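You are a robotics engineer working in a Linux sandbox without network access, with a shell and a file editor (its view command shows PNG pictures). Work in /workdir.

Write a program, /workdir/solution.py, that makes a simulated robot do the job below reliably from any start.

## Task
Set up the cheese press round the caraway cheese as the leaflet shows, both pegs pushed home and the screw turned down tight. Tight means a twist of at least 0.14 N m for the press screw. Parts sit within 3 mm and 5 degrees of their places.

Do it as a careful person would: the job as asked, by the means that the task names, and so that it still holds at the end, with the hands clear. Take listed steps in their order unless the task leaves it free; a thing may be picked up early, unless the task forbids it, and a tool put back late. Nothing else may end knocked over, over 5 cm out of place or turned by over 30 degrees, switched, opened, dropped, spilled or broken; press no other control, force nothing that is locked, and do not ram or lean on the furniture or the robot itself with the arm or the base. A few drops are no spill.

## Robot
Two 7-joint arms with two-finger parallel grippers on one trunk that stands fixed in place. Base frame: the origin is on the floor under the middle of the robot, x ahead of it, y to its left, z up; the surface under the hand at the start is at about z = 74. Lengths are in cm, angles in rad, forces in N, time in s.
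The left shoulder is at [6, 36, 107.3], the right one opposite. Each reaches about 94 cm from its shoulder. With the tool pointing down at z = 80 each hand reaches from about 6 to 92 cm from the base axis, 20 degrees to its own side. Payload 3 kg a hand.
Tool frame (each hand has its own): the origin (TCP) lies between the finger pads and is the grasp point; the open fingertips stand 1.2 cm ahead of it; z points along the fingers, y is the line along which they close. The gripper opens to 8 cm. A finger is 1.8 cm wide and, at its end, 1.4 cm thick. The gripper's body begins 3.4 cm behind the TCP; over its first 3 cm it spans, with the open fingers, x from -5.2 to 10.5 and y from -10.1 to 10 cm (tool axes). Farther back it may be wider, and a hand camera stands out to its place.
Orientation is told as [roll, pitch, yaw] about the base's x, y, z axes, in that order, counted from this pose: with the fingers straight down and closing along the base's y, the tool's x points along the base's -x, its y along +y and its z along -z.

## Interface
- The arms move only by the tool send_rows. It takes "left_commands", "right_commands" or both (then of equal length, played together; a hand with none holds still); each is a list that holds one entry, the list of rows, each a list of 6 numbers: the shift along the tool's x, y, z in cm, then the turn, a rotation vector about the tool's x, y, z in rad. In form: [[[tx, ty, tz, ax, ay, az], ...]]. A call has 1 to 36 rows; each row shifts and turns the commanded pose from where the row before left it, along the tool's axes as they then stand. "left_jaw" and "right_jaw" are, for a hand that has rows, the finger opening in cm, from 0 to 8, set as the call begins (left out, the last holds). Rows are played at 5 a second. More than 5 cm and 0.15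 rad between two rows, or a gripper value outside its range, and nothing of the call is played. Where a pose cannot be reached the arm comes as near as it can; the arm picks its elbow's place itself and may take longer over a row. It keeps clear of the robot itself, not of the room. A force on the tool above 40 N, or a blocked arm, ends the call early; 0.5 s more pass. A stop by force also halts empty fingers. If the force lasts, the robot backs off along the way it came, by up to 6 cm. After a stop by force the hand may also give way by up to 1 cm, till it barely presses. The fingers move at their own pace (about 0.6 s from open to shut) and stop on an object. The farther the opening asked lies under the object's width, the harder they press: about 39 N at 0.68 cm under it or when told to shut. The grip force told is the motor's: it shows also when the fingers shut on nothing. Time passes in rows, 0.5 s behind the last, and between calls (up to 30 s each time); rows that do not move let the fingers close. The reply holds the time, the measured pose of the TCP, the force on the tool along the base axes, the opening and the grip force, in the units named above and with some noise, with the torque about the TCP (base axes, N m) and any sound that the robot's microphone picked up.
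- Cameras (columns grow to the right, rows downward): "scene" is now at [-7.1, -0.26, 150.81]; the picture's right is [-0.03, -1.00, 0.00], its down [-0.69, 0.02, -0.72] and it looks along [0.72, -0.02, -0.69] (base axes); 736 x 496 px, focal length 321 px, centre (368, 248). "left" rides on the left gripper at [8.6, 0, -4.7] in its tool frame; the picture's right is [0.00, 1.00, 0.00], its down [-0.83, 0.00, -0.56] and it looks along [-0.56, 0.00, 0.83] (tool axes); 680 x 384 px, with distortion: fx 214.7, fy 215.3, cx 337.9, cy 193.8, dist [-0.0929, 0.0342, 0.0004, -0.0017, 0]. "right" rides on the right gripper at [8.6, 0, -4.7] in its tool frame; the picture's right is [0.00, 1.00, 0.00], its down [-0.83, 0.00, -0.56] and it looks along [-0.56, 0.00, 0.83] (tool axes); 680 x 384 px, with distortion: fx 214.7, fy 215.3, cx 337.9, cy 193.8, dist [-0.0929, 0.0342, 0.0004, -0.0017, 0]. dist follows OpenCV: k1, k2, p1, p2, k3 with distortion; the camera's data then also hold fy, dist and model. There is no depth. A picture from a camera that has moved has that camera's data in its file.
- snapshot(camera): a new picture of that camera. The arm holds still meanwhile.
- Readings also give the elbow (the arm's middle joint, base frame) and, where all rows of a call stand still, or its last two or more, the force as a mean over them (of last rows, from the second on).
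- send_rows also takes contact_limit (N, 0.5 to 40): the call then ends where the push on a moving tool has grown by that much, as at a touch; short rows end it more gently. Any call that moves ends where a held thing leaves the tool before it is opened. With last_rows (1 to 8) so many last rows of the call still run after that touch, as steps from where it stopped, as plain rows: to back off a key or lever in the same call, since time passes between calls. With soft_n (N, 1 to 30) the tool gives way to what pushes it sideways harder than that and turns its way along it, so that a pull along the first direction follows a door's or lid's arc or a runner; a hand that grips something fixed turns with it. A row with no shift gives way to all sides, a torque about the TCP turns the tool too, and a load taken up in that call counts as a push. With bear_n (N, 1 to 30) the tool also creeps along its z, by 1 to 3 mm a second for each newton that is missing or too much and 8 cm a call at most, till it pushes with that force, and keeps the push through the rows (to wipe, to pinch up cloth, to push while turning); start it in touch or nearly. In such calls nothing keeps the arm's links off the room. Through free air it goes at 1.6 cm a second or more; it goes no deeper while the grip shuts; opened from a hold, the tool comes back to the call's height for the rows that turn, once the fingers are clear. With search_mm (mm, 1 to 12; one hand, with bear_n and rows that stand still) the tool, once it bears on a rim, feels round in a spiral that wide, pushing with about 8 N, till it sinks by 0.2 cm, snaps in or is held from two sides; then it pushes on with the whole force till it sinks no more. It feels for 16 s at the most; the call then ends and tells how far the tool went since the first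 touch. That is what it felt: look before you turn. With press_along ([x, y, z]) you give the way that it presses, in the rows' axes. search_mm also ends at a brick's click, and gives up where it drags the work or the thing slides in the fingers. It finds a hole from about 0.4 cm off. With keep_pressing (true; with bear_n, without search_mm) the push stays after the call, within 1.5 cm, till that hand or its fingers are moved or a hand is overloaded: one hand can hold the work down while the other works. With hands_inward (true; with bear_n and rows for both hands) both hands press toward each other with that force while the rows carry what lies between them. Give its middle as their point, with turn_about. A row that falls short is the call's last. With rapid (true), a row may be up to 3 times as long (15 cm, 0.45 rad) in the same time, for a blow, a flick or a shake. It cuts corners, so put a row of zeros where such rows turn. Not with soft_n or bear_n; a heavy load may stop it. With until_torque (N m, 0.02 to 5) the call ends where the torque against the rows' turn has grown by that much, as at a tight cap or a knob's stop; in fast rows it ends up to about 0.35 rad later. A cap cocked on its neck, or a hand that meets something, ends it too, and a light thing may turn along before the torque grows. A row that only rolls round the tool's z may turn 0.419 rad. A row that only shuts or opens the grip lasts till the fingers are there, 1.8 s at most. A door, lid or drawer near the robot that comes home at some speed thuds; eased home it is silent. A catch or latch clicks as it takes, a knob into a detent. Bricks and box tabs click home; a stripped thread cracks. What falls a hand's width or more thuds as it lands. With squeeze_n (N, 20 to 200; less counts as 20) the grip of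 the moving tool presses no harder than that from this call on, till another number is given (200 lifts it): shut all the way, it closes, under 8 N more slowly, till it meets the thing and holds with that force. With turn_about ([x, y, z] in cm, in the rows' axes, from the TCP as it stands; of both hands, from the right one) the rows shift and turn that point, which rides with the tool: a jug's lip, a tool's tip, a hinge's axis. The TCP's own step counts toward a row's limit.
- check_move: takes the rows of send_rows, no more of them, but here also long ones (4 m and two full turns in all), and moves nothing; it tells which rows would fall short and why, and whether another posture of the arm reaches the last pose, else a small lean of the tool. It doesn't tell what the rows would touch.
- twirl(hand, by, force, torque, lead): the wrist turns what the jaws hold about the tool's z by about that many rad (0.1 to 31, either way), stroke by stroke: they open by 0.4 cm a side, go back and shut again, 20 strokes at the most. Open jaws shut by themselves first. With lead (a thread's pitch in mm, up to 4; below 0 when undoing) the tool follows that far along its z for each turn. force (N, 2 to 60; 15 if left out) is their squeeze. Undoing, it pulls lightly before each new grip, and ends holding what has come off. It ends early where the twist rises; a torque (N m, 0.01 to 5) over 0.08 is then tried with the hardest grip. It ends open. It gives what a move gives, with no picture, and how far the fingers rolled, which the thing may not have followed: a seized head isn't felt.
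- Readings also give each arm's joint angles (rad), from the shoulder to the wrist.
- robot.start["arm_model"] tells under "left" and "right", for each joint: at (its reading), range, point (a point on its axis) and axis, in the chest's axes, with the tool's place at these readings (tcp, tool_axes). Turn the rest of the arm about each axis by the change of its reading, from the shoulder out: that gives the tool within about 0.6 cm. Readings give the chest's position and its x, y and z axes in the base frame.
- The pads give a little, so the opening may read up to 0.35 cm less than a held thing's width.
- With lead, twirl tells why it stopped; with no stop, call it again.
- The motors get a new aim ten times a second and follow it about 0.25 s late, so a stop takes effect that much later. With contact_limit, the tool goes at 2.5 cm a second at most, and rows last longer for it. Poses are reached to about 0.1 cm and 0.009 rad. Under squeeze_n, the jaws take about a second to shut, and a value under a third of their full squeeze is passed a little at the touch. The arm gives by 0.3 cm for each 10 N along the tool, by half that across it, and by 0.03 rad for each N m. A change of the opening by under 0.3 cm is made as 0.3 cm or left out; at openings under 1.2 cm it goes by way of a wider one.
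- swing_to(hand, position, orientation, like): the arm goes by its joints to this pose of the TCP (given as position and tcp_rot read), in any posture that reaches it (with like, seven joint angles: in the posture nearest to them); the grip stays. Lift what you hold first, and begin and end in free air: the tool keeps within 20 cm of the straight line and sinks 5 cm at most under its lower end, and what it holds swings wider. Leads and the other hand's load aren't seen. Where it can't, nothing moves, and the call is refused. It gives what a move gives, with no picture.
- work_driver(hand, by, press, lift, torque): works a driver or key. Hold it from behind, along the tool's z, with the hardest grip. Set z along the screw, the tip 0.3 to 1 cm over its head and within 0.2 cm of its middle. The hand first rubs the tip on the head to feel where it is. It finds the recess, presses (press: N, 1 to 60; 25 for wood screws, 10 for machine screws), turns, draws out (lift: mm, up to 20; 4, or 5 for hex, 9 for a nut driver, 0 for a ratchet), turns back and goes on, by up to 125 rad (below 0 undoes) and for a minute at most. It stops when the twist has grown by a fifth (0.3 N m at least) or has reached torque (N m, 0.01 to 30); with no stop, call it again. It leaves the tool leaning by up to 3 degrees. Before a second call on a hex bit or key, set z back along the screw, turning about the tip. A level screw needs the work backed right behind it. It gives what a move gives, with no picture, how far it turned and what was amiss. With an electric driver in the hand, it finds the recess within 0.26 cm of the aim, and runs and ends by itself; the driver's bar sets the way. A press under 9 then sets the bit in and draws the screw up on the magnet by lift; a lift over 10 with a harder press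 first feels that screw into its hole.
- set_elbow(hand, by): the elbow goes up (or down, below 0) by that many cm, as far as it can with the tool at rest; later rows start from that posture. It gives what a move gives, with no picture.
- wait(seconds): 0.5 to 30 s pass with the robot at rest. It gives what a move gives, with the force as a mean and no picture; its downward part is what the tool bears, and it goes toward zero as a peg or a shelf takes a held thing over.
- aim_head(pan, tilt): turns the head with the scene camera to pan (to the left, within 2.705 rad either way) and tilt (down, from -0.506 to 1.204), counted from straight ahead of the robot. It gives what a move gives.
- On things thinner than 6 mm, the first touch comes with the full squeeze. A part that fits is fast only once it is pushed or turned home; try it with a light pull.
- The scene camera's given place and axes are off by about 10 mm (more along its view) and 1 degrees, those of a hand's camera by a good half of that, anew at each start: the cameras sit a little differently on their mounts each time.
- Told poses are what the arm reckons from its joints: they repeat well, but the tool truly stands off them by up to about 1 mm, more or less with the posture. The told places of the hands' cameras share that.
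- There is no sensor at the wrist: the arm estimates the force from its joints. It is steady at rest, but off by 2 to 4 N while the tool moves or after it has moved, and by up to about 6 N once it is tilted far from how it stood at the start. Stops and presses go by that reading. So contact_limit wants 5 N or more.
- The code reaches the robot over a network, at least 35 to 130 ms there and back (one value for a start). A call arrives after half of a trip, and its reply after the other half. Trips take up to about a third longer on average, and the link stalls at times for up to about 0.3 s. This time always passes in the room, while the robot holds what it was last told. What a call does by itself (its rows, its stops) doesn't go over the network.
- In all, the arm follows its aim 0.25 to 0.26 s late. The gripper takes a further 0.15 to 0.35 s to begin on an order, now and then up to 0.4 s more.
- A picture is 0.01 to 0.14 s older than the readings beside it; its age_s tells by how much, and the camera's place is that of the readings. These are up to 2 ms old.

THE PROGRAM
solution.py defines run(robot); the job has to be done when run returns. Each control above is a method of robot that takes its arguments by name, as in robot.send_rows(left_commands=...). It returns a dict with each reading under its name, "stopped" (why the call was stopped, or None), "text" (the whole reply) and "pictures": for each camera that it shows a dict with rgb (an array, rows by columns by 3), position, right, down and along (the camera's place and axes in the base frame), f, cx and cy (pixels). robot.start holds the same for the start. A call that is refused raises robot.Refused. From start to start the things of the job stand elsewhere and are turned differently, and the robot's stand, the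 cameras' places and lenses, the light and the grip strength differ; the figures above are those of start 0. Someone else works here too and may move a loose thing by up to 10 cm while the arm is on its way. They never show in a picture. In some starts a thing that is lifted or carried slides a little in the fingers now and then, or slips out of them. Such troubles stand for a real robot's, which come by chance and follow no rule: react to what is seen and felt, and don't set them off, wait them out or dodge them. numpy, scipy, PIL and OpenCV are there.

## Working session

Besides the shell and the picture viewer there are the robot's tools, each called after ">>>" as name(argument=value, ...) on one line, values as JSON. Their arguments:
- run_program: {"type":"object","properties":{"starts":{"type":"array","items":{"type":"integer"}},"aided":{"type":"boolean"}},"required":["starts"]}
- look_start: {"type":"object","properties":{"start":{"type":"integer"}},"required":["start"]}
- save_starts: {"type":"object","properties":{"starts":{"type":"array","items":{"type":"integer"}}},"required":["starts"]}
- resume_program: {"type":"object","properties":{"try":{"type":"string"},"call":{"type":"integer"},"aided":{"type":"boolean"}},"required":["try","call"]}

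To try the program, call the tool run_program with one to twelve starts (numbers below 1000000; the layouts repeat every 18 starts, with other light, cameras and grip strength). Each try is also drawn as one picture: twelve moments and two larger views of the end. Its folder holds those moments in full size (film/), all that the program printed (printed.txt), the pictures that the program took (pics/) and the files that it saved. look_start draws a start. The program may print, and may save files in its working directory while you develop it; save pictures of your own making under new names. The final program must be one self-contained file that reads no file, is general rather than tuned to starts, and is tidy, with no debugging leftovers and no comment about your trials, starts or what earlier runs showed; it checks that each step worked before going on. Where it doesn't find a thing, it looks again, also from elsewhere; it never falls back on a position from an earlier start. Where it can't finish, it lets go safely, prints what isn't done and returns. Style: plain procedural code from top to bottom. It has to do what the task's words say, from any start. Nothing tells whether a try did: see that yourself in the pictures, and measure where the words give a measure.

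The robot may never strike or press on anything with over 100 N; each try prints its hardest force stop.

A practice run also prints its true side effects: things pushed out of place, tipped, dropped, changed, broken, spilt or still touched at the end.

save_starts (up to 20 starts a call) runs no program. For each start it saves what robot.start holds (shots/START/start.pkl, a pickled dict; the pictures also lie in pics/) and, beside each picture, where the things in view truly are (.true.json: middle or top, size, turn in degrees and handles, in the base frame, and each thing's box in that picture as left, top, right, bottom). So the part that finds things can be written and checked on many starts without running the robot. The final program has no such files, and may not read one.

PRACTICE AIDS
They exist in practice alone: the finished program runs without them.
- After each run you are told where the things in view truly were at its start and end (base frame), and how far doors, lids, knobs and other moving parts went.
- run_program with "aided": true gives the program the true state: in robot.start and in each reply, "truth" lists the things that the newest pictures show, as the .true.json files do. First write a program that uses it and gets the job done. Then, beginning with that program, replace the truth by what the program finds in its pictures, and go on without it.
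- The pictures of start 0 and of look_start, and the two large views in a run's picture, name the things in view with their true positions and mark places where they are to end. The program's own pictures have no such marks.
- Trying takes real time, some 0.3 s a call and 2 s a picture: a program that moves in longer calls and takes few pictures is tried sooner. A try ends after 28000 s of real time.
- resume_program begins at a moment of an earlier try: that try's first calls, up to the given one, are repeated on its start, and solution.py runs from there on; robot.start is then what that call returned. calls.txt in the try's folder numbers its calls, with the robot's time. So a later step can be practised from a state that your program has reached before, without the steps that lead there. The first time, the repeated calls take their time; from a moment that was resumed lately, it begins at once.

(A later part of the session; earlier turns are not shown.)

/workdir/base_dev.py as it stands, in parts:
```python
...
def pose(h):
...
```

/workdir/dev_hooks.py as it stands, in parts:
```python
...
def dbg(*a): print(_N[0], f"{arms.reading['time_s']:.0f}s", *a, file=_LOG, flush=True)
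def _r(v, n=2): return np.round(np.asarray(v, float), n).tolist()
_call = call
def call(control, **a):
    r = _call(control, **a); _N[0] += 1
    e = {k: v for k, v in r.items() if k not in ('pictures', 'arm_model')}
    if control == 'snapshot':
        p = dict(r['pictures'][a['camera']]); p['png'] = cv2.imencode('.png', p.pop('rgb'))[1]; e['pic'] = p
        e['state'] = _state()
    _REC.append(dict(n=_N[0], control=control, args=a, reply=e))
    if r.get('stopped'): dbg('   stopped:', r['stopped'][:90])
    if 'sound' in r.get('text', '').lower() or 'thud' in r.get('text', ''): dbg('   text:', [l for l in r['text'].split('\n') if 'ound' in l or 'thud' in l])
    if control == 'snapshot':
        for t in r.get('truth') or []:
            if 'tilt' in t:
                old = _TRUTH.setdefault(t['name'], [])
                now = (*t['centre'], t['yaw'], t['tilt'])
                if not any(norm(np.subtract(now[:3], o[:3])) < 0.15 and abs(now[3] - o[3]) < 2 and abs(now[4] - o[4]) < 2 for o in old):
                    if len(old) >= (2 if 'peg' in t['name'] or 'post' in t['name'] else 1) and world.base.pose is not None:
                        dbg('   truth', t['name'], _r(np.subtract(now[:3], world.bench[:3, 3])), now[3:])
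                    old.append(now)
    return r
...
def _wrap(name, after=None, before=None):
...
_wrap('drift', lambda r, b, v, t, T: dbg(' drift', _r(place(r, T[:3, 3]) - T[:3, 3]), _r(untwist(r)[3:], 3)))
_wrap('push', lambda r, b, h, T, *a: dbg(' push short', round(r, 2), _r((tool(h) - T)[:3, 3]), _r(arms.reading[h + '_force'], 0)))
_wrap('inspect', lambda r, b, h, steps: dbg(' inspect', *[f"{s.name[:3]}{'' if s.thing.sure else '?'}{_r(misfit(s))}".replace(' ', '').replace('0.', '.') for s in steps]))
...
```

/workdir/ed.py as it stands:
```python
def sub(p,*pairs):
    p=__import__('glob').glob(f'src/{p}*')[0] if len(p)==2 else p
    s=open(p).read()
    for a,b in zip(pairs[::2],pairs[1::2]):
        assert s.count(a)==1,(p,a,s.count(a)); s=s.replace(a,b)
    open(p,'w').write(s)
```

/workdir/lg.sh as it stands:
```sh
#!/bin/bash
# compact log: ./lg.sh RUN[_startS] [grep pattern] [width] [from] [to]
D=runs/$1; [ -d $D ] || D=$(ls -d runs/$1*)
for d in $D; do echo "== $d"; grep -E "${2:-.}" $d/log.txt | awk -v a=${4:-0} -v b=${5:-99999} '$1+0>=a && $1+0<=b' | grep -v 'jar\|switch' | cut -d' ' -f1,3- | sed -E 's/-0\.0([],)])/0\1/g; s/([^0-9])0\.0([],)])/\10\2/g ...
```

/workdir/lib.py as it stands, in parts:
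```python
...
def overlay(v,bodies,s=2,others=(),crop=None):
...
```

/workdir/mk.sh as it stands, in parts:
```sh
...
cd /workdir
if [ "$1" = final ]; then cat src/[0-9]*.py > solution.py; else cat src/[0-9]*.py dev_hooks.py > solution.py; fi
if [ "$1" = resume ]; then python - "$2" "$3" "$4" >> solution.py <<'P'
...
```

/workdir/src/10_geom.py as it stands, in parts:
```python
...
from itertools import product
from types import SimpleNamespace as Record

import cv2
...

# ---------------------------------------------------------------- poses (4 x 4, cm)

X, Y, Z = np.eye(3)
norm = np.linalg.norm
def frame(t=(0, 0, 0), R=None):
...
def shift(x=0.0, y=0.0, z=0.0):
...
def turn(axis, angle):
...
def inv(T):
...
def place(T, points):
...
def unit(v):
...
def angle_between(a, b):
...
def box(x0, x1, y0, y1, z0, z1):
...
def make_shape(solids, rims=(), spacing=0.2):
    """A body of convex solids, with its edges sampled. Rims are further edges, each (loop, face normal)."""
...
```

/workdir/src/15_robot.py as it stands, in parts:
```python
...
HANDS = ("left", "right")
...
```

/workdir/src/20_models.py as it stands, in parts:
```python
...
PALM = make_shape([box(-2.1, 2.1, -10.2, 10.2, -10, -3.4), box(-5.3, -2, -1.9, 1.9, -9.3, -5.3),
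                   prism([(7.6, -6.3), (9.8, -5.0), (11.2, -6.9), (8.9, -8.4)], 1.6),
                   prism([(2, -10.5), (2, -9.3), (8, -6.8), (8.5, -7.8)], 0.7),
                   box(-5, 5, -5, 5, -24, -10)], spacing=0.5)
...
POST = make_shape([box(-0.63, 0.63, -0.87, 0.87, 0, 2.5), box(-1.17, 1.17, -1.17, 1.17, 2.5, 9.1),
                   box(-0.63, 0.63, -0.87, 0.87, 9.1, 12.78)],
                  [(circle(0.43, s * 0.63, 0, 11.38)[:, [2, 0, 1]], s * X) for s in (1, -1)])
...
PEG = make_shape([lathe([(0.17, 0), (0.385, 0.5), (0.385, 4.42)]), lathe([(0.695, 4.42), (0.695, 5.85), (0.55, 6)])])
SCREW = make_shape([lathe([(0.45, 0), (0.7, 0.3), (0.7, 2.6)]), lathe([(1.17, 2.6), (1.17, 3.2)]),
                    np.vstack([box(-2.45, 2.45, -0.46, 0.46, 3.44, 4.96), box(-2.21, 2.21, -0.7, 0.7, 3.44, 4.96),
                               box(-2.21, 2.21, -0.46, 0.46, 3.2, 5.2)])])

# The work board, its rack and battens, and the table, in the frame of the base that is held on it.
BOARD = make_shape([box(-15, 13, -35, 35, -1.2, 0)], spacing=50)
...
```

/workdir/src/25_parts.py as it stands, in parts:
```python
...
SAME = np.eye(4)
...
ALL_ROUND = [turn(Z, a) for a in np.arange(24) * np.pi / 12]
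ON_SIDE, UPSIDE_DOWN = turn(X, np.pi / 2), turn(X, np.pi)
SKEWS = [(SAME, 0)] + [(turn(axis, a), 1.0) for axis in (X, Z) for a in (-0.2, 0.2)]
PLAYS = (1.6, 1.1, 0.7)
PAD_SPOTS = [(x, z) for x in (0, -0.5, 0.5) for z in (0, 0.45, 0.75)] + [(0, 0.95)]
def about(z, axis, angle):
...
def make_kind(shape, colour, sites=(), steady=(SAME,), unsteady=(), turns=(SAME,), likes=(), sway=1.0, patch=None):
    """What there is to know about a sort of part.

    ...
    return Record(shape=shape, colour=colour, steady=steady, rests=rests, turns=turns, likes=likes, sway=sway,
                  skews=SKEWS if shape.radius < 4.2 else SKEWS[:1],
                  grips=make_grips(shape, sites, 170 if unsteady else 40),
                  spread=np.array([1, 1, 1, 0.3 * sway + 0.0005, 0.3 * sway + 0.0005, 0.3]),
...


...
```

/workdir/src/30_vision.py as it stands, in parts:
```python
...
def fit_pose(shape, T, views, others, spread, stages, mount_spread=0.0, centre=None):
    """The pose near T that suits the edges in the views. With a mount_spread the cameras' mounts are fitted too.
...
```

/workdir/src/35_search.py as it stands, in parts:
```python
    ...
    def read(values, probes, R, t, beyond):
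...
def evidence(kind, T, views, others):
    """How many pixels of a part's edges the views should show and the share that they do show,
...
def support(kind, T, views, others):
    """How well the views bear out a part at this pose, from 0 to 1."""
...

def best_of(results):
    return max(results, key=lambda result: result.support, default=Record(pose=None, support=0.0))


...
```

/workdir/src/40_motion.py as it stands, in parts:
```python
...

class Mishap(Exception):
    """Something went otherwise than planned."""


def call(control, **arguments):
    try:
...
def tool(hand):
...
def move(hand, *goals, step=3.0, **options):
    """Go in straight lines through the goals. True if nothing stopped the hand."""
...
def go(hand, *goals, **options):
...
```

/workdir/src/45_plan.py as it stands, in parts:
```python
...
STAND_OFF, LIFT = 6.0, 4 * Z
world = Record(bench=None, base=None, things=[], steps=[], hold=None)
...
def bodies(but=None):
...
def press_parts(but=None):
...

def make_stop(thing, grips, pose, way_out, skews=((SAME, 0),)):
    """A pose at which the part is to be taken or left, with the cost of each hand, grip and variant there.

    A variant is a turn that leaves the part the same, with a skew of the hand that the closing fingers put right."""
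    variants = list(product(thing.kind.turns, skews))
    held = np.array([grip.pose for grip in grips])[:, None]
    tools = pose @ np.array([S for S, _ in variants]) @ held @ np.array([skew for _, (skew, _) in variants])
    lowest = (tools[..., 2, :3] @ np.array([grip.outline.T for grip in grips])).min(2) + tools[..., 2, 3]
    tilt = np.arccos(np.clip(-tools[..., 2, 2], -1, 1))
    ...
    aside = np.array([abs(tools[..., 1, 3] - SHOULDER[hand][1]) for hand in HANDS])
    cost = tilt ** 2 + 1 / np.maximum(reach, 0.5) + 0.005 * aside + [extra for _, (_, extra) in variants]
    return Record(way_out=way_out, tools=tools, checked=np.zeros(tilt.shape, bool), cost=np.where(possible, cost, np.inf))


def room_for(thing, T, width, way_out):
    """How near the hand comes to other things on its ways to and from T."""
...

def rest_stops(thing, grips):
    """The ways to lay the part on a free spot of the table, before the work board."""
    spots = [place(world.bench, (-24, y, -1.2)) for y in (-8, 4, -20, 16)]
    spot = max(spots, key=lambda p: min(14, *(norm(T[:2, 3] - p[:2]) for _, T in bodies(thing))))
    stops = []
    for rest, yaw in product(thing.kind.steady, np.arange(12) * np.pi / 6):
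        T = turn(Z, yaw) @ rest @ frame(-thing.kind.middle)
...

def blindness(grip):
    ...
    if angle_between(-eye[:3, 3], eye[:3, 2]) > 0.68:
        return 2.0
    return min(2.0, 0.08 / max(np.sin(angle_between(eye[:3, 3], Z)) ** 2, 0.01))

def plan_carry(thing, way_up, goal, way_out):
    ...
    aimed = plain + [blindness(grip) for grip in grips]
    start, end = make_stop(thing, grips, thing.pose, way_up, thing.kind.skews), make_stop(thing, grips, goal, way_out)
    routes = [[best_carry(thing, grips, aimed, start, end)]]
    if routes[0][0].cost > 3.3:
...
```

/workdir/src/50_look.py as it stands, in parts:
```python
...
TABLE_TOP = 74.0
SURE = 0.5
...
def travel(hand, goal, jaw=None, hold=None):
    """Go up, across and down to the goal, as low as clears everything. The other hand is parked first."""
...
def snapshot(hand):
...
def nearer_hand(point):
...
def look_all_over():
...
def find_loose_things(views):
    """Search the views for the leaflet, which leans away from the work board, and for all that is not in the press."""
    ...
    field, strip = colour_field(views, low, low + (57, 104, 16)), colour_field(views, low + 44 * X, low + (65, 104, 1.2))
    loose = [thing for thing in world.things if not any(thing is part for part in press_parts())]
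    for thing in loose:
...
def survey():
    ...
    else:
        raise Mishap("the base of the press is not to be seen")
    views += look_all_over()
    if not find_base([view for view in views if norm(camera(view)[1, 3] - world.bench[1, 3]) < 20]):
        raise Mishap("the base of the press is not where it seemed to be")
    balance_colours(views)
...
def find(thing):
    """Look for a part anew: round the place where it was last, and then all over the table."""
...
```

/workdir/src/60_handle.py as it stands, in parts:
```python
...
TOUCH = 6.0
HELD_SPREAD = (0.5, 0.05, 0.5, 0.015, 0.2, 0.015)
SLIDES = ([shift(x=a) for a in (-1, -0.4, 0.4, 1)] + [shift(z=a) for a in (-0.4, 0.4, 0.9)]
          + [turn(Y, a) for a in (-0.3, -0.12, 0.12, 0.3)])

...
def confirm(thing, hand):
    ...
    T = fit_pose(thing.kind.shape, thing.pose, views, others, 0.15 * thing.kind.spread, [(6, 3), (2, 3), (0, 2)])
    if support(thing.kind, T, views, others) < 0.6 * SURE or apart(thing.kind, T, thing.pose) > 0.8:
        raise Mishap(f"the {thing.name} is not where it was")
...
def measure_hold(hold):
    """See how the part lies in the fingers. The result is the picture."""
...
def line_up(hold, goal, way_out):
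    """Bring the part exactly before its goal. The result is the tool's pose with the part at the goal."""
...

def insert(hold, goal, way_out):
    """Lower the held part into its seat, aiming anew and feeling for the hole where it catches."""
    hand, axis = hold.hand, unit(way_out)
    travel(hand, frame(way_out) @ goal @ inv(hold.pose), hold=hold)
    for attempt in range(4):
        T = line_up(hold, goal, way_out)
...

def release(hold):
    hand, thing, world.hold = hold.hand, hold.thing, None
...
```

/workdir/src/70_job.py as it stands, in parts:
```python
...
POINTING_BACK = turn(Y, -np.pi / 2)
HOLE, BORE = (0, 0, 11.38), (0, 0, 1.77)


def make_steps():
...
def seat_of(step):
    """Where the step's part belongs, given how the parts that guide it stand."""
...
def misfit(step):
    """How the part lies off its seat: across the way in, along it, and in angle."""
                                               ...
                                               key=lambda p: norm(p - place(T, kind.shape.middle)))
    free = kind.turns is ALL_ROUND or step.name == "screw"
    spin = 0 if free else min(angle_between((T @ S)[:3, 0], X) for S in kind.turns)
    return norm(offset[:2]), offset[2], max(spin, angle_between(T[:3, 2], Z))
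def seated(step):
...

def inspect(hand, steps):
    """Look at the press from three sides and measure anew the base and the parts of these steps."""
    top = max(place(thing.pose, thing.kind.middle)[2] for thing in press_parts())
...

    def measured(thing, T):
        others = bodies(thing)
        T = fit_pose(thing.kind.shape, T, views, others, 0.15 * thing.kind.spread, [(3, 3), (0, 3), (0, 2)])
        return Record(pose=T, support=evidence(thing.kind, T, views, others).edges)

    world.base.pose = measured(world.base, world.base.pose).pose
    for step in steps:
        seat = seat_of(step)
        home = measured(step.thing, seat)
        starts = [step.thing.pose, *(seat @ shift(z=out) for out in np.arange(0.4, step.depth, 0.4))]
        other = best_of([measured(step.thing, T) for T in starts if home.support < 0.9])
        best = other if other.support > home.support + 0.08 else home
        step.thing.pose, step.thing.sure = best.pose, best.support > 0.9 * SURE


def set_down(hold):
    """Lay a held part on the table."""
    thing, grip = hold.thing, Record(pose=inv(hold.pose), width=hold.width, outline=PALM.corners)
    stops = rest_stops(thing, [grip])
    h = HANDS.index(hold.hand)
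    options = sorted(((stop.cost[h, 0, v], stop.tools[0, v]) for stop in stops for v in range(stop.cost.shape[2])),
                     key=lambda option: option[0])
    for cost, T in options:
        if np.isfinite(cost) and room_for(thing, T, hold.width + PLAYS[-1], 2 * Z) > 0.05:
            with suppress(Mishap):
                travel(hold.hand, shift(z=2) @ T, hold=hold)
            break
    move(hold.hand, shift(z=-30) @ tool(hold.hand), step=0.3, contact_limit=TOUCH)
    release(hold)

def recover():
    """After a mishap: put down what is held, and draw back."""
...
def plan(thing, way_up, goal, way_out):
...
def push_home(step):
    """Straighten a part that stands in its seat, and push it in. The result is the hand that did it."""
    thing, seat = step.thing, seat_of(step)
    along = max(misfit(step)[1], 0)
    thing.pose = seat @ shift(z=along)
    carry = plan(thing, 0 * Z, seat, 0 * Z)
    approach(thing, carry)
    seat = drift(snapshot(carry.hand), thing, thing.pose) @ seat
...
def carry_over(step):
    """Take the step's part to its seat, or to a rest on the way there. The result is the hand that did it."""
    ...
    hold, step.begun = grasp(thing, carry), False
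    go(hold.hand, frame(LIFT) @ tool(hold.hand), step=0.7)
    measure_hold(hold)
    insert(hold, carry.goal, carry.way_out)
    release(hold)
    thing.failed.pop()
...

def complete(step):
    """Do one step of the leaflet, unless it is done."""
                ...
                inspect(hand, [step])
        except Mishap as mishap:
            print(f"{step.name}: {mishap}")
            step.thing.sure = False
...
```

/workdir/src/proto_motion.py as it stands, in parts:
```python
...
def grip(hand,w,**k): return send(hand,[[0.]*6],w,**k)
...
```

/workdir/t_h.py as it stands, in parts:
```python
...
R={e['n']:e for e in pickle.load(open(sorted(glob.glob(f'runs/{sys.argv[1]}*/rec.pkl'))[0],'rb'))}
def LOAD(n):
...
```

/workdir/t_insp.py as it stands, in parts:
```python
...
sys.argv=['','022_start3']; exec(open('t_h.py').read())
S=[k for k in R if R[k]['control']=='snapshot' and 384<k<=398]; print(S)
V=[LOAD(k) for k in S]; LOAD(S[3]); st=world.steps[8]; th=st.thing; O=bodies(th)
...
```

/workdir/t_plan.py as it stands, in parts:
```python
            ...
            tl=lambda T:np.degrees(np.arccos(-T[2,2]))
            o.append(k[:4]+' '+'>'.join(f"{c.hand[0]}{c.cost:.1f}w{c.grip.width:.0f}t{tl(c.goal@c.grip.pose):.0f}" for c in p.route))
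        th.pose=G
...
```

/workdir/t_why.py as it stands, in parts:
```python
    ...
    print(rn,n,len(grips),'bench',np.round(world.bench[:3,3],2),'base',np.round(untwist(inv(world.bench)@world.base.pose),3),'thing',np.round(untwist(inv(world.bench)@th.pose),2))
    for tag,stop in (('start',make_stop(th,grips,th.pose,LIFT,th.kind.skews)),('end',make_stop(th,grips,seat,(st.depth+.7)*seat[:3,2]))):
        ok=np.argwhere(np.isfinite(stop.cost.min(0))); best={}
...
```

View /workdir/v/h.png

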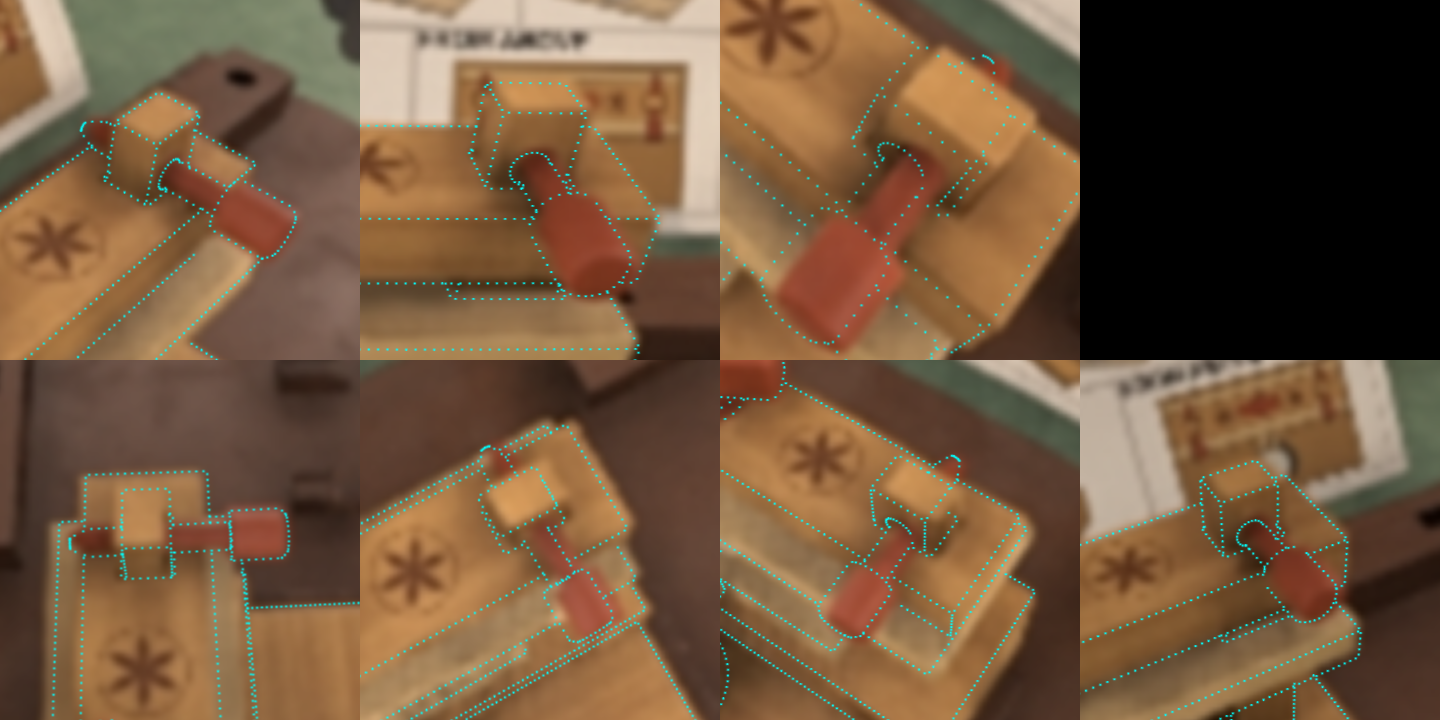

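```bash
cd /workdir && export OMP_NUM_THREADS=1 OPENBLAS_NUM_THREADS=1 && cat > t_watch.py <<'P'
import sys
sys.argv=['','024_start16']; exec(open('t_h.py').read())
S=[k for k in R if R[k]['control']=='snapshot' and R[k]['args']['camera']!='scene' and k>207]
ims=[]
for k in S:
    v=LOAD(k); post=world.steps[3].thing; h=world.hold; O=[b for b in bodies(post) if b[0] is not PEG]+[(PEG,v.tool@h.pose)]
    res=[]
    for a in np.arange(-1,6)*0.018:
        T=fit_pose(POST,post.pose@about(2.5,Y,a),[v],O,0.1*post.kind.spread,[(6,4),(0,3),(0,2)])
        res.append((evidence(post.kind,T,[v],O).edges,*(place(T,HOLE)-place(post.pose,HOLE)),T))
    b=max(res,key=lambda r:r[0]); print(k,np.round(b[:4],2),' '.join(f'{r[1]:.2f}:{r[0]:.2f}'.replace('0.','.') for r in res))
    if len(ims)<5: ims.append(overlay(v,[(make_shape([box(-.01,.01,-.01,.01,12,12.01)]),b[4]),(POST,b[4])],1,O,crop=300))
cv2.imwrite('v/h.png',np.hstack(ims))
P
python t_watch.py
```

```text
211 [ 0.91 -0.    0.01  0.02] -.16:.36 -.00:.91 .10:.44 .27:.29 .48:.33 .65:.25 .80:.16
217 [0.88 0.   0.02 0.02] .00:.88 .01:.88 .03:.88 .35:.44 .47:.42 .66:.49 .67:.49
224 [0.84 0.02 0.03 0.02] -.01:.84 .00:.84 .02:.84 .37:.47 .39:.47 .71:.43 .72:.43
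231 [ 0.85 -0.01 -0.    0.02] -.03:.84 -.01:.85 .01:.85 .36:.38 .38:.38 .68:.48 .69:.48
238 [0.94 0.44 0.01 0.03] -.13:.24 .11:.36 .14:.36 .41:.91 .44:.94 .68:.57 .86:.40
245 [ 0.92  0.41  0.02 -0.04] -.12:.24 .13:.41 .26:.49 .41:.92 .42:.91 .67:.54 .85:.40
252 [ 0.97  0.53  0.03 -0.03] .01:.26 .05:.29 .28:.46 .52:.97 .53:.97 .56:.95 .76:.52
259 [0.93 0.25 0.03 0.03] -.18:.39 -.00:.37 .24:.93 .25:.93 .54:.47 .56:.48 .85:.61
266 [0.95 0.59 0.05 0.01] -.18:.21 .07:.30 .32:.46 .32:.47 .59:.95 .60:.95 .81:.39
273 [0.95 0.52 0.02 0.03] -.21:.31 -.06:.35 .18:.41 .47:.92 .49:.93 .52:.95 .74:.53
280 [0.92 0.24 0.01 0.01] -.17:.37 .01:.34 .23:.91 .24:.92 .55:.48 .56:.48 .85:.62
287 [ 0.98  0.55 -0.03  0.08] -.07:.23 -.04:.24 .24:.39 .50:.94 .54:.98 .55:.98 .76:.47
294 [ 0.98  0.43 -0.02  0.07] -.16:.26 .11:.39 .13:.38 .42:.98 .43:.98 .64:.53 .87:.35
301 [0.92 0.02 0.05 0.06] -.02:.90 -.01:.91 .02:.92 .36:.48 .49:.45 .66:.47 .68:.44
```

View /workdir/v/h.png

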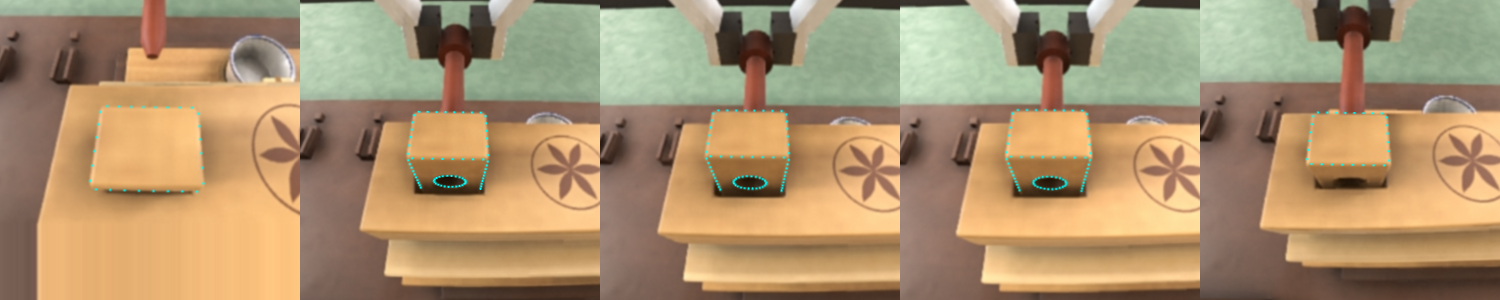

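```bash
cd /workdir && export OMP_NUM_THREADS=1 OPENBLAS_NUM_THREADS=1 && python - <<'P'
from ed import sub
sub('10','''from types import SimpleNamespace as Record
''','','''# ---------------------------------------------------------------- poses (4 x 4, cm)
''','''
class Record:
    def __init__(self, **fields):
        self.__dict__.update(fields)


class Mishap(Exception):
    """Something went otherwise than planned; it can be tried again."""


class Stuck(Exception):
    """The job can't be finished."""


# ---------------------------------------------------------------- poses (4 x 4, cm)
''')
sub('40','''class Mishap(Exception):
    """Something went otherwise than planned."""


''','')
sub('25','''SKEWS = [(SAME, 0)] + [(turn(axis, a), 1.0) for axis in (X, Z) for a in (-0.2, 0.2)]
''','''
# Variants of taking or leaving a part: a turn of the part, a skew of the hand that the closing fingers put right, a cost.
PLAIN = [(SAME, SAME, 0)]
SKEWED = PLAIN + [(SAME, turn(axis, a), 1.0) for axis in (X, Z) for a in (-0.2, 0.2)]
SPUN = PLAIN + [(turn(Z, a), SAME, 1.5) for a in np.arange(1, 6) * np.pi / 6]
''','''                  skews=SKEWS if shape.radius < 4.2 else SKEWS[:1],
''','''                  takings=SKEWED if shape.radius < 4.2 else PLAIN, leavings=SPUN if shape is SCREW else PLAIN,
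''')
sub('45','''def make_stop(thing, grips, pose, way_out, skews=((SAME, 0),)):
    """A pose at which the part is to be taken or left, with the cost of each hand, grip and variant there.

    A variant is a turn that leaves the part the same, with a skew of the hand that the closing fingers put right."""
    variants = list(product(thing.kind.turns, skews))
    held = np.array([grip.pose for grip in grips])[:, None]
    tools = pose @ np.array([S for S, _ in variants]) @ held @ np.array([skew for _, (skew, _) in variants])
''','''def make_stop(thing, grips, pose, way_out, variants=PLAIN):
    """A pose at which the part is to be taken or left, with the cost of each hand, grip and variant there."""
    turns, skews, extras = map(np.array, zip(*[(S @ spin, *rest) for S in thing.kind.turns for spin, *rest in variants]))
    tools = pose @ turns @ np.array([grip.pose for grip in grips])[:, None] @ skews
''','[extra for _, (_, extra) in variants]','extras','''def rest_stops(thing, grips):
    """The ways to lay the part on a free spot of the table, before the work board."""
    spots = [place(world.bench, (-24, y, -1.2)) for y in (-8, 4, -20, 16)]
    spot = max(spots, key=lambda p: min(14, *(norm(T[:2, 3] - p[:2]) for _, T in bodies(thing))))
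    stops = []
''','''def free_spot(thing):
    """A spot on the table, before the work board, where the part can be put down."""
    spots = [place(world.bench, (-24, y, -1.2)) for y in (-8, 4, -20, 16)]
    return max(spots, key=lambda p: min(14, *(norm(T[:2, 3] - p[:2]) for _, T in bodies(thing))))


def rest_stops(thing, grips):
    """The ways to lay the part on the free spot."""
    spot, stops = free_spot(thing), []
''','''        return 2.0
    return min(2.0, 0.08''','''        return 4.0
    return min(4.0, 0.08''','''    start, end = make_stop(thing, grips, thing.pose, way_up, thing.kind.skews), make_stop(thing, grips, goal, way_out)
''','''    start = make_stop(thing, grips, thing.pose, way_up, thing.kind.takings)
    end = make_stop(thing, grips, goal, way_out, thing.kind.leavings)
''')
sub('50','if not any(thing is part for part in press_parts())]','if thing not in press_parts()]',
'raise Mishap("the base of the press is not to be seen")','raise Stuck("the base of the press is not to be seen")',
'raise Mishap("the base of the press is not where it seemed to be")','raise Stuck("the base of the press is not where it seemed to be")')
sub('60','HELD_SPREAD = (0.5, 0.05, 0.5, 0.015, 0.2, 0.015)','HELD_SPREAD = (0.5, 0.05, 0.5, 0.02, 0.2, 0.02)',
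'''          + [turn(Y, a) for a in (-0.3, -0.12, 0.12, 0.3)])''','''          + [turn(Y, a) for a in (-0.3, -0.12, 0.12, 0.3)] + [turn(axis, a) for axis in (X, Z) for a in (-0.1, 0.1)])''',
'''    if support(thing.kind, T, views, others) < 0.6 * SURE or apart''','''    needed = SURE if len(thing.failed) < 2 else 0.6 * SURE
    if support(thing.kind, T, views, others) < needed or apart''',
'''def insert(hold, goal, way_out):
    """Lower the held part into its seat, aiming anew and feeling for the hole where it catches."""
    hand, axis = hold.hand, unit(way_out)
    travel(hand, frame(way_out) @ goal @ inv(hold.pose), hold=hold)
''','''def insert(hold, goal, way_out):
    """Lower the held part into its seat, aiming anew and feeling for the hole where it catches."""
    hand, axis = hold.hand, unit(way_out)
''','''def release(hold):''','''def hole_of(post, hold, axis):
    """Where the post's hole is, though the held peg may be pushing it away along the axis."""
    view = snapshot(hold.hand)
    others = [*bodies(post), (hold.thing.kind.shape, view.tool @ hold.pose)]
    fits = [refitted(post.kind, frame(-pushed * axis) @ post.pose, [view], others) for pushed in np.arange(-0.15, 1.1, 0.15)]
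    best = best_of(fits)
    return place(best.pose if best.support > SURE else post.pose, HOLE)


def thread_peg(hold, goal, way_out, post):
    """Slide the held peg into the post, a little low, so that the crossbar guides it.

    The press would tip before a catch could be felt, so the post is watched instead."""
    hand, axis = hold.hand, unit(way_out)
    across = np.cross(Z, axis)
    for low in (0.1, 0.25, -0.05, 0.4):
        T, hole = line_up(hold, goal, way_out), hole_of(post, hold, axis)
        T = frame((hole - place(T, hold.pose[:3, 3])) @ across * across - low * Z) @ T
        go(hand, frame(way_out) @ T, step=0.25)
        for short in (3.85, 3.3, 2.7, 2.1, 1.5):
            go(hand, frame(short * axis) @ T, step=0.25)
            if (hole - hole_of(post, hold, axis)) @ axis > 0.35:
                break
        else:
            go(hand, frame(-0.2 * axis) @ T, step=0.25)
            return
        go(hand, frame(way_out) @ T, step=0.25)
    raise Mishap("the peg does not go in")


def release(hold):''')
sub('35','''def best_of(results):''','''def refitted(kind, T, views, others):
    """Fit a part whose pose is nearly known, and judge it by its edges alone."""
    T = fit_pose(kind.shape, T, views, others, 0.15 * kind.spread, [(5, 3), (1, 3), (0, 2)])
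    return Record(pose=T, support=evidence(kind, T, views, others).edges)


def best_of(results):''')
sub('20','''# The work board, its rack''','''HOLE, BORE = (0, 0, 11.38), (0, 0, 1.77)

# The work board, its rack''')
sub('70','''HOLE, BORE = (0, 0, 11.38), (0, 0, 1.77)
''','','''    free = kind.turns is ALL_ROUND or step.name == "screw"
    spin = 0 if free else min''','''    spin = 0 if kind.turns is ALL_ROUND else min''',
'''    """Look at the press from three sides and measure anew the base and the parts of these steps."""''',
'''    """Look at the press from three sides and measure anew its frame and the parts of these steps."""''',
'''
    def measured(thing, T):
        others = bodies(thing)
        T = fit_pose(thing.kind.shape, T, views, others, 0.15 * thing.kind.spread, [(3, 3), (0, 3), (0, 2)])
        return Record(pose=T, support=evidence(thing.kind, T, views, others).edges)

    world.base.pose = measured(world.base, world.base.pose).pose
    for step in steps:
        seat = seat_of(step)
        home = measured(step.thing, seat)
        starts = [step.thing.pose, *(seat @ shift(z=out) for out in np.arange(0.4, step.depth, 0.4))]
        other = best_of([measured(step.thing, T) for T in starts if home.support < 0.9])
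        best = other if other.support > home.support + 0.08 else home
        step.thing.pose, step.thing.sure = best.pose, best.support > 0.9 * SURE
''','''    world.base.pose = refitted(world.base.kind, world.base.pose, views, bodies(world.base)).pose
    for step in world.steps:
        if step in steps or step.begun and step.name in ("post", "crossbar"):
            thing, seat, others = step.thing, seat_of(step), bodies(step.thing)
            home = refitted(thing.kind, seat, views, others)
            starts = [thing.pose, *(seat @ shift(z=out) for out in np.arange(0.4, step.depth, 0.4))]
            other = best_of([refitted(thing.kind, T, views, others) for T in starts if home.support < 0.9])
            best = other if other.support > home.support + 0.08 else home
            thing.pose, thing.sure = best.pose, best.support > 0.9 * SURE
''','''    thing, grip = hold.thing, Record(pose=inv(hold.pose), width=hold.width, outline=PALM.corners)
    stops = rest_stops(thing, [grip])
    h = HANDS.index(hold.hand)
    options = sorted(((stop.cost[h, 0, v], stop.tools[0, v]) for stop in stops for v in range(stop.cost.shape[2])),
                     key=lambda option: option[0])
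    for cost, T in options:
        if np.isfinite(cost) and room_for(thing, T, hold.width + PLAYS[-1], 2 * Z) > 0.05:
            with suppress(Mishap):
                travel(hold.hand, shift(z=2) @ T, hold=hold)
            break
    move(hold.hand, shift(z=-30) @ tool(hold.hand), step=0.3, contact_limit=TOUCH)
''','''    hand, thing = hold.hand, hold.thing
    stops = rest_stops(thing, [Record(pose=inv(hold.pose), width=hold.width, outline=PALM.corners)])
    options = sorted((option for stop in stops for option in zip(stop.cost[HANDS.index(hand), 0], stop.tools[0])),
                     key=lambda option: option[0])
    roomy = (T for cost, T in options if np.isfinite(cost) and room_for(thing, T, hold.width + PLAYS[-1], 2 * Z) > 0.05)
    as_held = frame(free_spot(thing) + 13 * Z, tool(hand)[:3, :3])
    with suppress(Mishap):
        travel(hand, shift(z=2) @ next(roomy, as_held), hold=hold)
    move(hand, shift(z=TABLE_TOP - tool(hand)[2, 3]) @ tool(hand), step=0.3, contact_limit=TOUCH)
''','''    thing, seat = step.thing, seat_of(step)
    carry = plan(thing, LIFT, seat, (step.depth + 0.7) * seat[:3, 2])
''','''    thing, seat = step.thing, seat_of(step)
    way_out = (step.depth + 0.7) * seat[:3, 2]
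    way_up = way_out if near_seat(step, 1.5, 0.6) else LIFT
    carry = plan(thing, way_up, seat, way_out)
''','''    go(hold.hand, frame(LIFT) @ tool(hold.hand), step=0.7)
    measure_hold(hold)
    insert(hold, carry.goal, carry.way_out)
''','''    go(hold.hand, frame(way_up) @ tool(hold.hand), step=0.7)
    measure_hold(hold)
    travel(hold.hand, frame(carry.way_out) @ carry.goal @ inv(hold.pose), hold=hold)
    if step.name == "peg" and carry.final:
        thread_peg(hold, carry.goal, way_out, step.guides[0][0].thing)
    else:
        insert(hold, carry.goal, carry.way_out)
''','''def inspect(hand''','''def near_seat(step, most_across, most_angle):
    across, along, angle = misfit(step)
    return across < most_across and angle < most_angle and -0.5 < along < step.depth


def inspect(hand''')
s=open('src/70_job.py').read(); s=s[:s.index('def complete(step):')]+'''def advance(step):
    """Bring the step's part nearer to its seat. True if it is there."""
    thing = step.thing
    if not thing.sure and step.begun:
        inspect(nearer_hand(place(thing.pose, thing.kind.middle)), [step])
    if not thing.sure:
        find(thing)
    if seated(step):
        return True
    for guide, _ in step.guides:
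        if not near_seat(guide, 0.7, 0.2):
            complete(guide)
    hand = push_home(step) if near_seat(step, 0.5 if step.name == "peg" else 0.3, 0.15) else carry_over(step)
    if step.begun:
        inspect(hand, [step])
    return False


def complete(step):
    """Do one step of the leaflet, unless it is done."""
    if step.thing is None:
        taken = [other.thing for other in world.steps]
        spare = [thing for thing in world.things if thing.name == step.name and thing not in taken]
        step.thing = max(spare, key=lambda thing: -np.inf if thing.pose is None else thing.pose[1, 3])
    mishaps, lost = 0, False
    for _ in range(11):
        try:
            if lost:
                lost = False
                find_loose_things(look_all_over())
            if advance(step):
                step.begun = True
                return
        except Mishap as mishap:
            print(f"{step.name}: {mishap}")
            mishaps += 1
            step.thing.sure, lost = False, mishaps % 3 == 0
            recover()
    raise Stuck(f"the {step.name} could not be fitted")
'''
open('src/70_job.py','w').write(s)
sub('90','except Mishap as mishap:\n        print(f"Giving up: {mishap}.")','except (Mishap, Stuck) as reason:\n        print(f"Giving up: {reason}.")')
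sub('dev_hooks.py',"_wrap('push',","_wrap('hole_of', lambda r, b, post, h, axis: dbg(' hole', _r(r - place(post.pose, HOLE))))\n_wrap('push',")
P
sed -i 's/th.kind.skews/th.kind.takings/' t_why.py; sed -i 's/t{tl(c.goal@c.grip.pose):.0f}"/t{tl(c.goal@c.grip.pose):.0f}"+(f"y{np.degrees(heading(c.goal[:3,0]))%180:.0f}" if k=="screw" else "")/' t_plan.py
./mk.sh; (python t_plan.py 0 2 3 4 5 6 7 8 > v/p1.txt 2>&1 & python t_plan.py 10 11 13 14 15 16 17  > v/p2.txt 2>&1; wait; cat v/p1.txt v/p2.txt | sed -E 's/\|drai[^|]*//; s/\|pres.*\|scre/|scre/')
```

```text
1527 solution.py
0 [65  1] cup r0.7w5t0|post r1.0w2t10|post r0.9w2t10|chee r2.0w4t20|scre r5.4w5t80y90 19s
2 [70 11] cup r0.9w5t10|post l1.3w2t20|post r1.1w2t10|chee r0.7w5t0>l2.4w4t20|scre r1.4w1t10y90 17s
3 [65 11] cup r0.8w5t0|post l1.1w2t10|post r1.0w2t10|chee r2.8w5t10|scre r1.5w1t17y60>r4.9w5t50y90 22s
4 [75 11] cup r1.0w5t10|post l2.1w2t30|post r1.3w2t20|chee r0.8w5t0>l2.3w4t20|scre r5.2w5t80y90 23s
5 [75 11] cup r1.0w5t10|post l2.2w2t30|post r1.3w2t20|chee r0.8w5t0>l2.3w4t20|scre r2.3w1t47y30>r4.0w5t50y90 21s
6 [75  1] cup r0.8w5t0|post r1.4w2t20|post r1.0w2t10|chee r0.6w5t0>l3.2w4t20|scre r3.6w1t3y30>r4.9w5t50y90 28s
7 [65 16] cup r0.9w5t0|post l1.0w2t10|post r1.1w2t10|chee r0.8w5t0>l2.2w4t20|scre r5.1w5t80y90 29s
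8 [70  6] cup r0.8w5t0|post r1.4w2t20|post r1.0w2t10|chee r3.1w5t10|scre r1.1w1t10y90 13s
10 [75  1] cup r1.1w5t10|post r1.4w2t20|post r1.0w2t10|chee r0.6w5t0>l3.2w4t20|scre r1.9w5t3y30>r4.8w5t50y90 29s
11 [65 11] cup r0.8w5t0|post l1.1w2t10|post r1.0w2t10|chee r2.8w5t10|scre r1.2w1t3y30>r5.0w5t50y90 21s
13 [70 11] cup r0.9w5t0|post l1.3w2t20|post r1.1w2t10|chee r0.7w5t0>l2.4w4t20|scre r2.7w1t23y30>r4.2w5t50y90 24s
14 [65  1] cup r0.7w5t0|post r1.0w2t10|post r0.9w2t10|chee r2.0w4t20|scre l5.6w5t50y150 22s
15 [75  6] cup r0.9w5t10|post r1.8w2t30|post r1.2w2t10|chee r0.7w5t0>l2.6w4t20|scre r3.7w1t3y30>r4.1w5t50y90 24s
16 [70  6] cup r0.8w5t0|post r1.4w2t20|post r1.0w2t10|chee r3.1w5t10|scre r2.0w1t17y30>r4.9w5t50y90 26s
17 [65 11] cup r0.8w5t0|post l1.1w2t10|post r1.0w2t10|chee r2.8w5t10|scre r1.1w1t10y90 16s
```

```bash
cd /workdir && export OMP_NUM_THREADS=1 OPENBLAS_NUM_THREADS=1 && python - <<'P'
from ed import sub
sub('45','min(4.0, 0.08 / max(np.sin(angle_between(eye[:3, 3], Z)) ** 2, 0.01))','0.04 / max(np.sin(angle_between(eye[:3, 3], Z)) ** 4, 0.01)')
P
./mk.sh; (python t_plan.py 0 4 14 > v/p1.txt 2>&1 & python t_plan.py 7 15 6  > v/p2.txt 2>&1; wait; cat v/p1.txt v/p2.txt | sed -E 's/\|drai[^|]*//; s/\|pres.*\|scre/|scre/')
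```

```text
1527 solution.py
0 [65  1] cup r0.7w5t0|post r1.2w2t20|post r1.1w2t10|chee r2.1w4t20|scre r5.6w5t60y30 19s
4 [75 11] cup r1.0w5t10|post l2.1w2t30|post r1.4w2t20|chee r0.8w5t0>l2.4w4t20|scre r1.8w1t3y30>r3.9w5t50y90 21s
14 [65  1] cup r0.7w5t0|post r1.2w2t20|post r1.1w2t10|chee r2.1w4t20|scre l5.6w5t50y150 20s
7 [65 16] cup r0.9w5t0|post l1.1w2t20|post r1.3w2t20|chee r0.8w5t0>l2.3w4t20|scre r5.8w5t60y30 24s
15 [75  6] cup r0.9w5t10|post r1.8w2t30|post r1.2w2t20|chee r0.7w5t0>l2.7w4t20|scre r3.7w1t3y30>r4.0w5t50y90 22s
6 [75  1] cup r0.8w5t0|post r1.5w2t20|post r1.2w2t20|chee r0.6w5t0>l3.3w4t20|scre r3.6w1t3y30>r4.9w5t50y90 24s
```

```bash
cd /workdir && python - <<'P'
from ed import sub
sub('dev_hooks.py',"    r = _call(control, **a); _N[0] += 1\n","    if _N[0] > 1100: raise SystemExit\n    r = _call(control, **a); _N[0] += 1\n")
P
./mk.sh
```

```text
1528 solution.py
```

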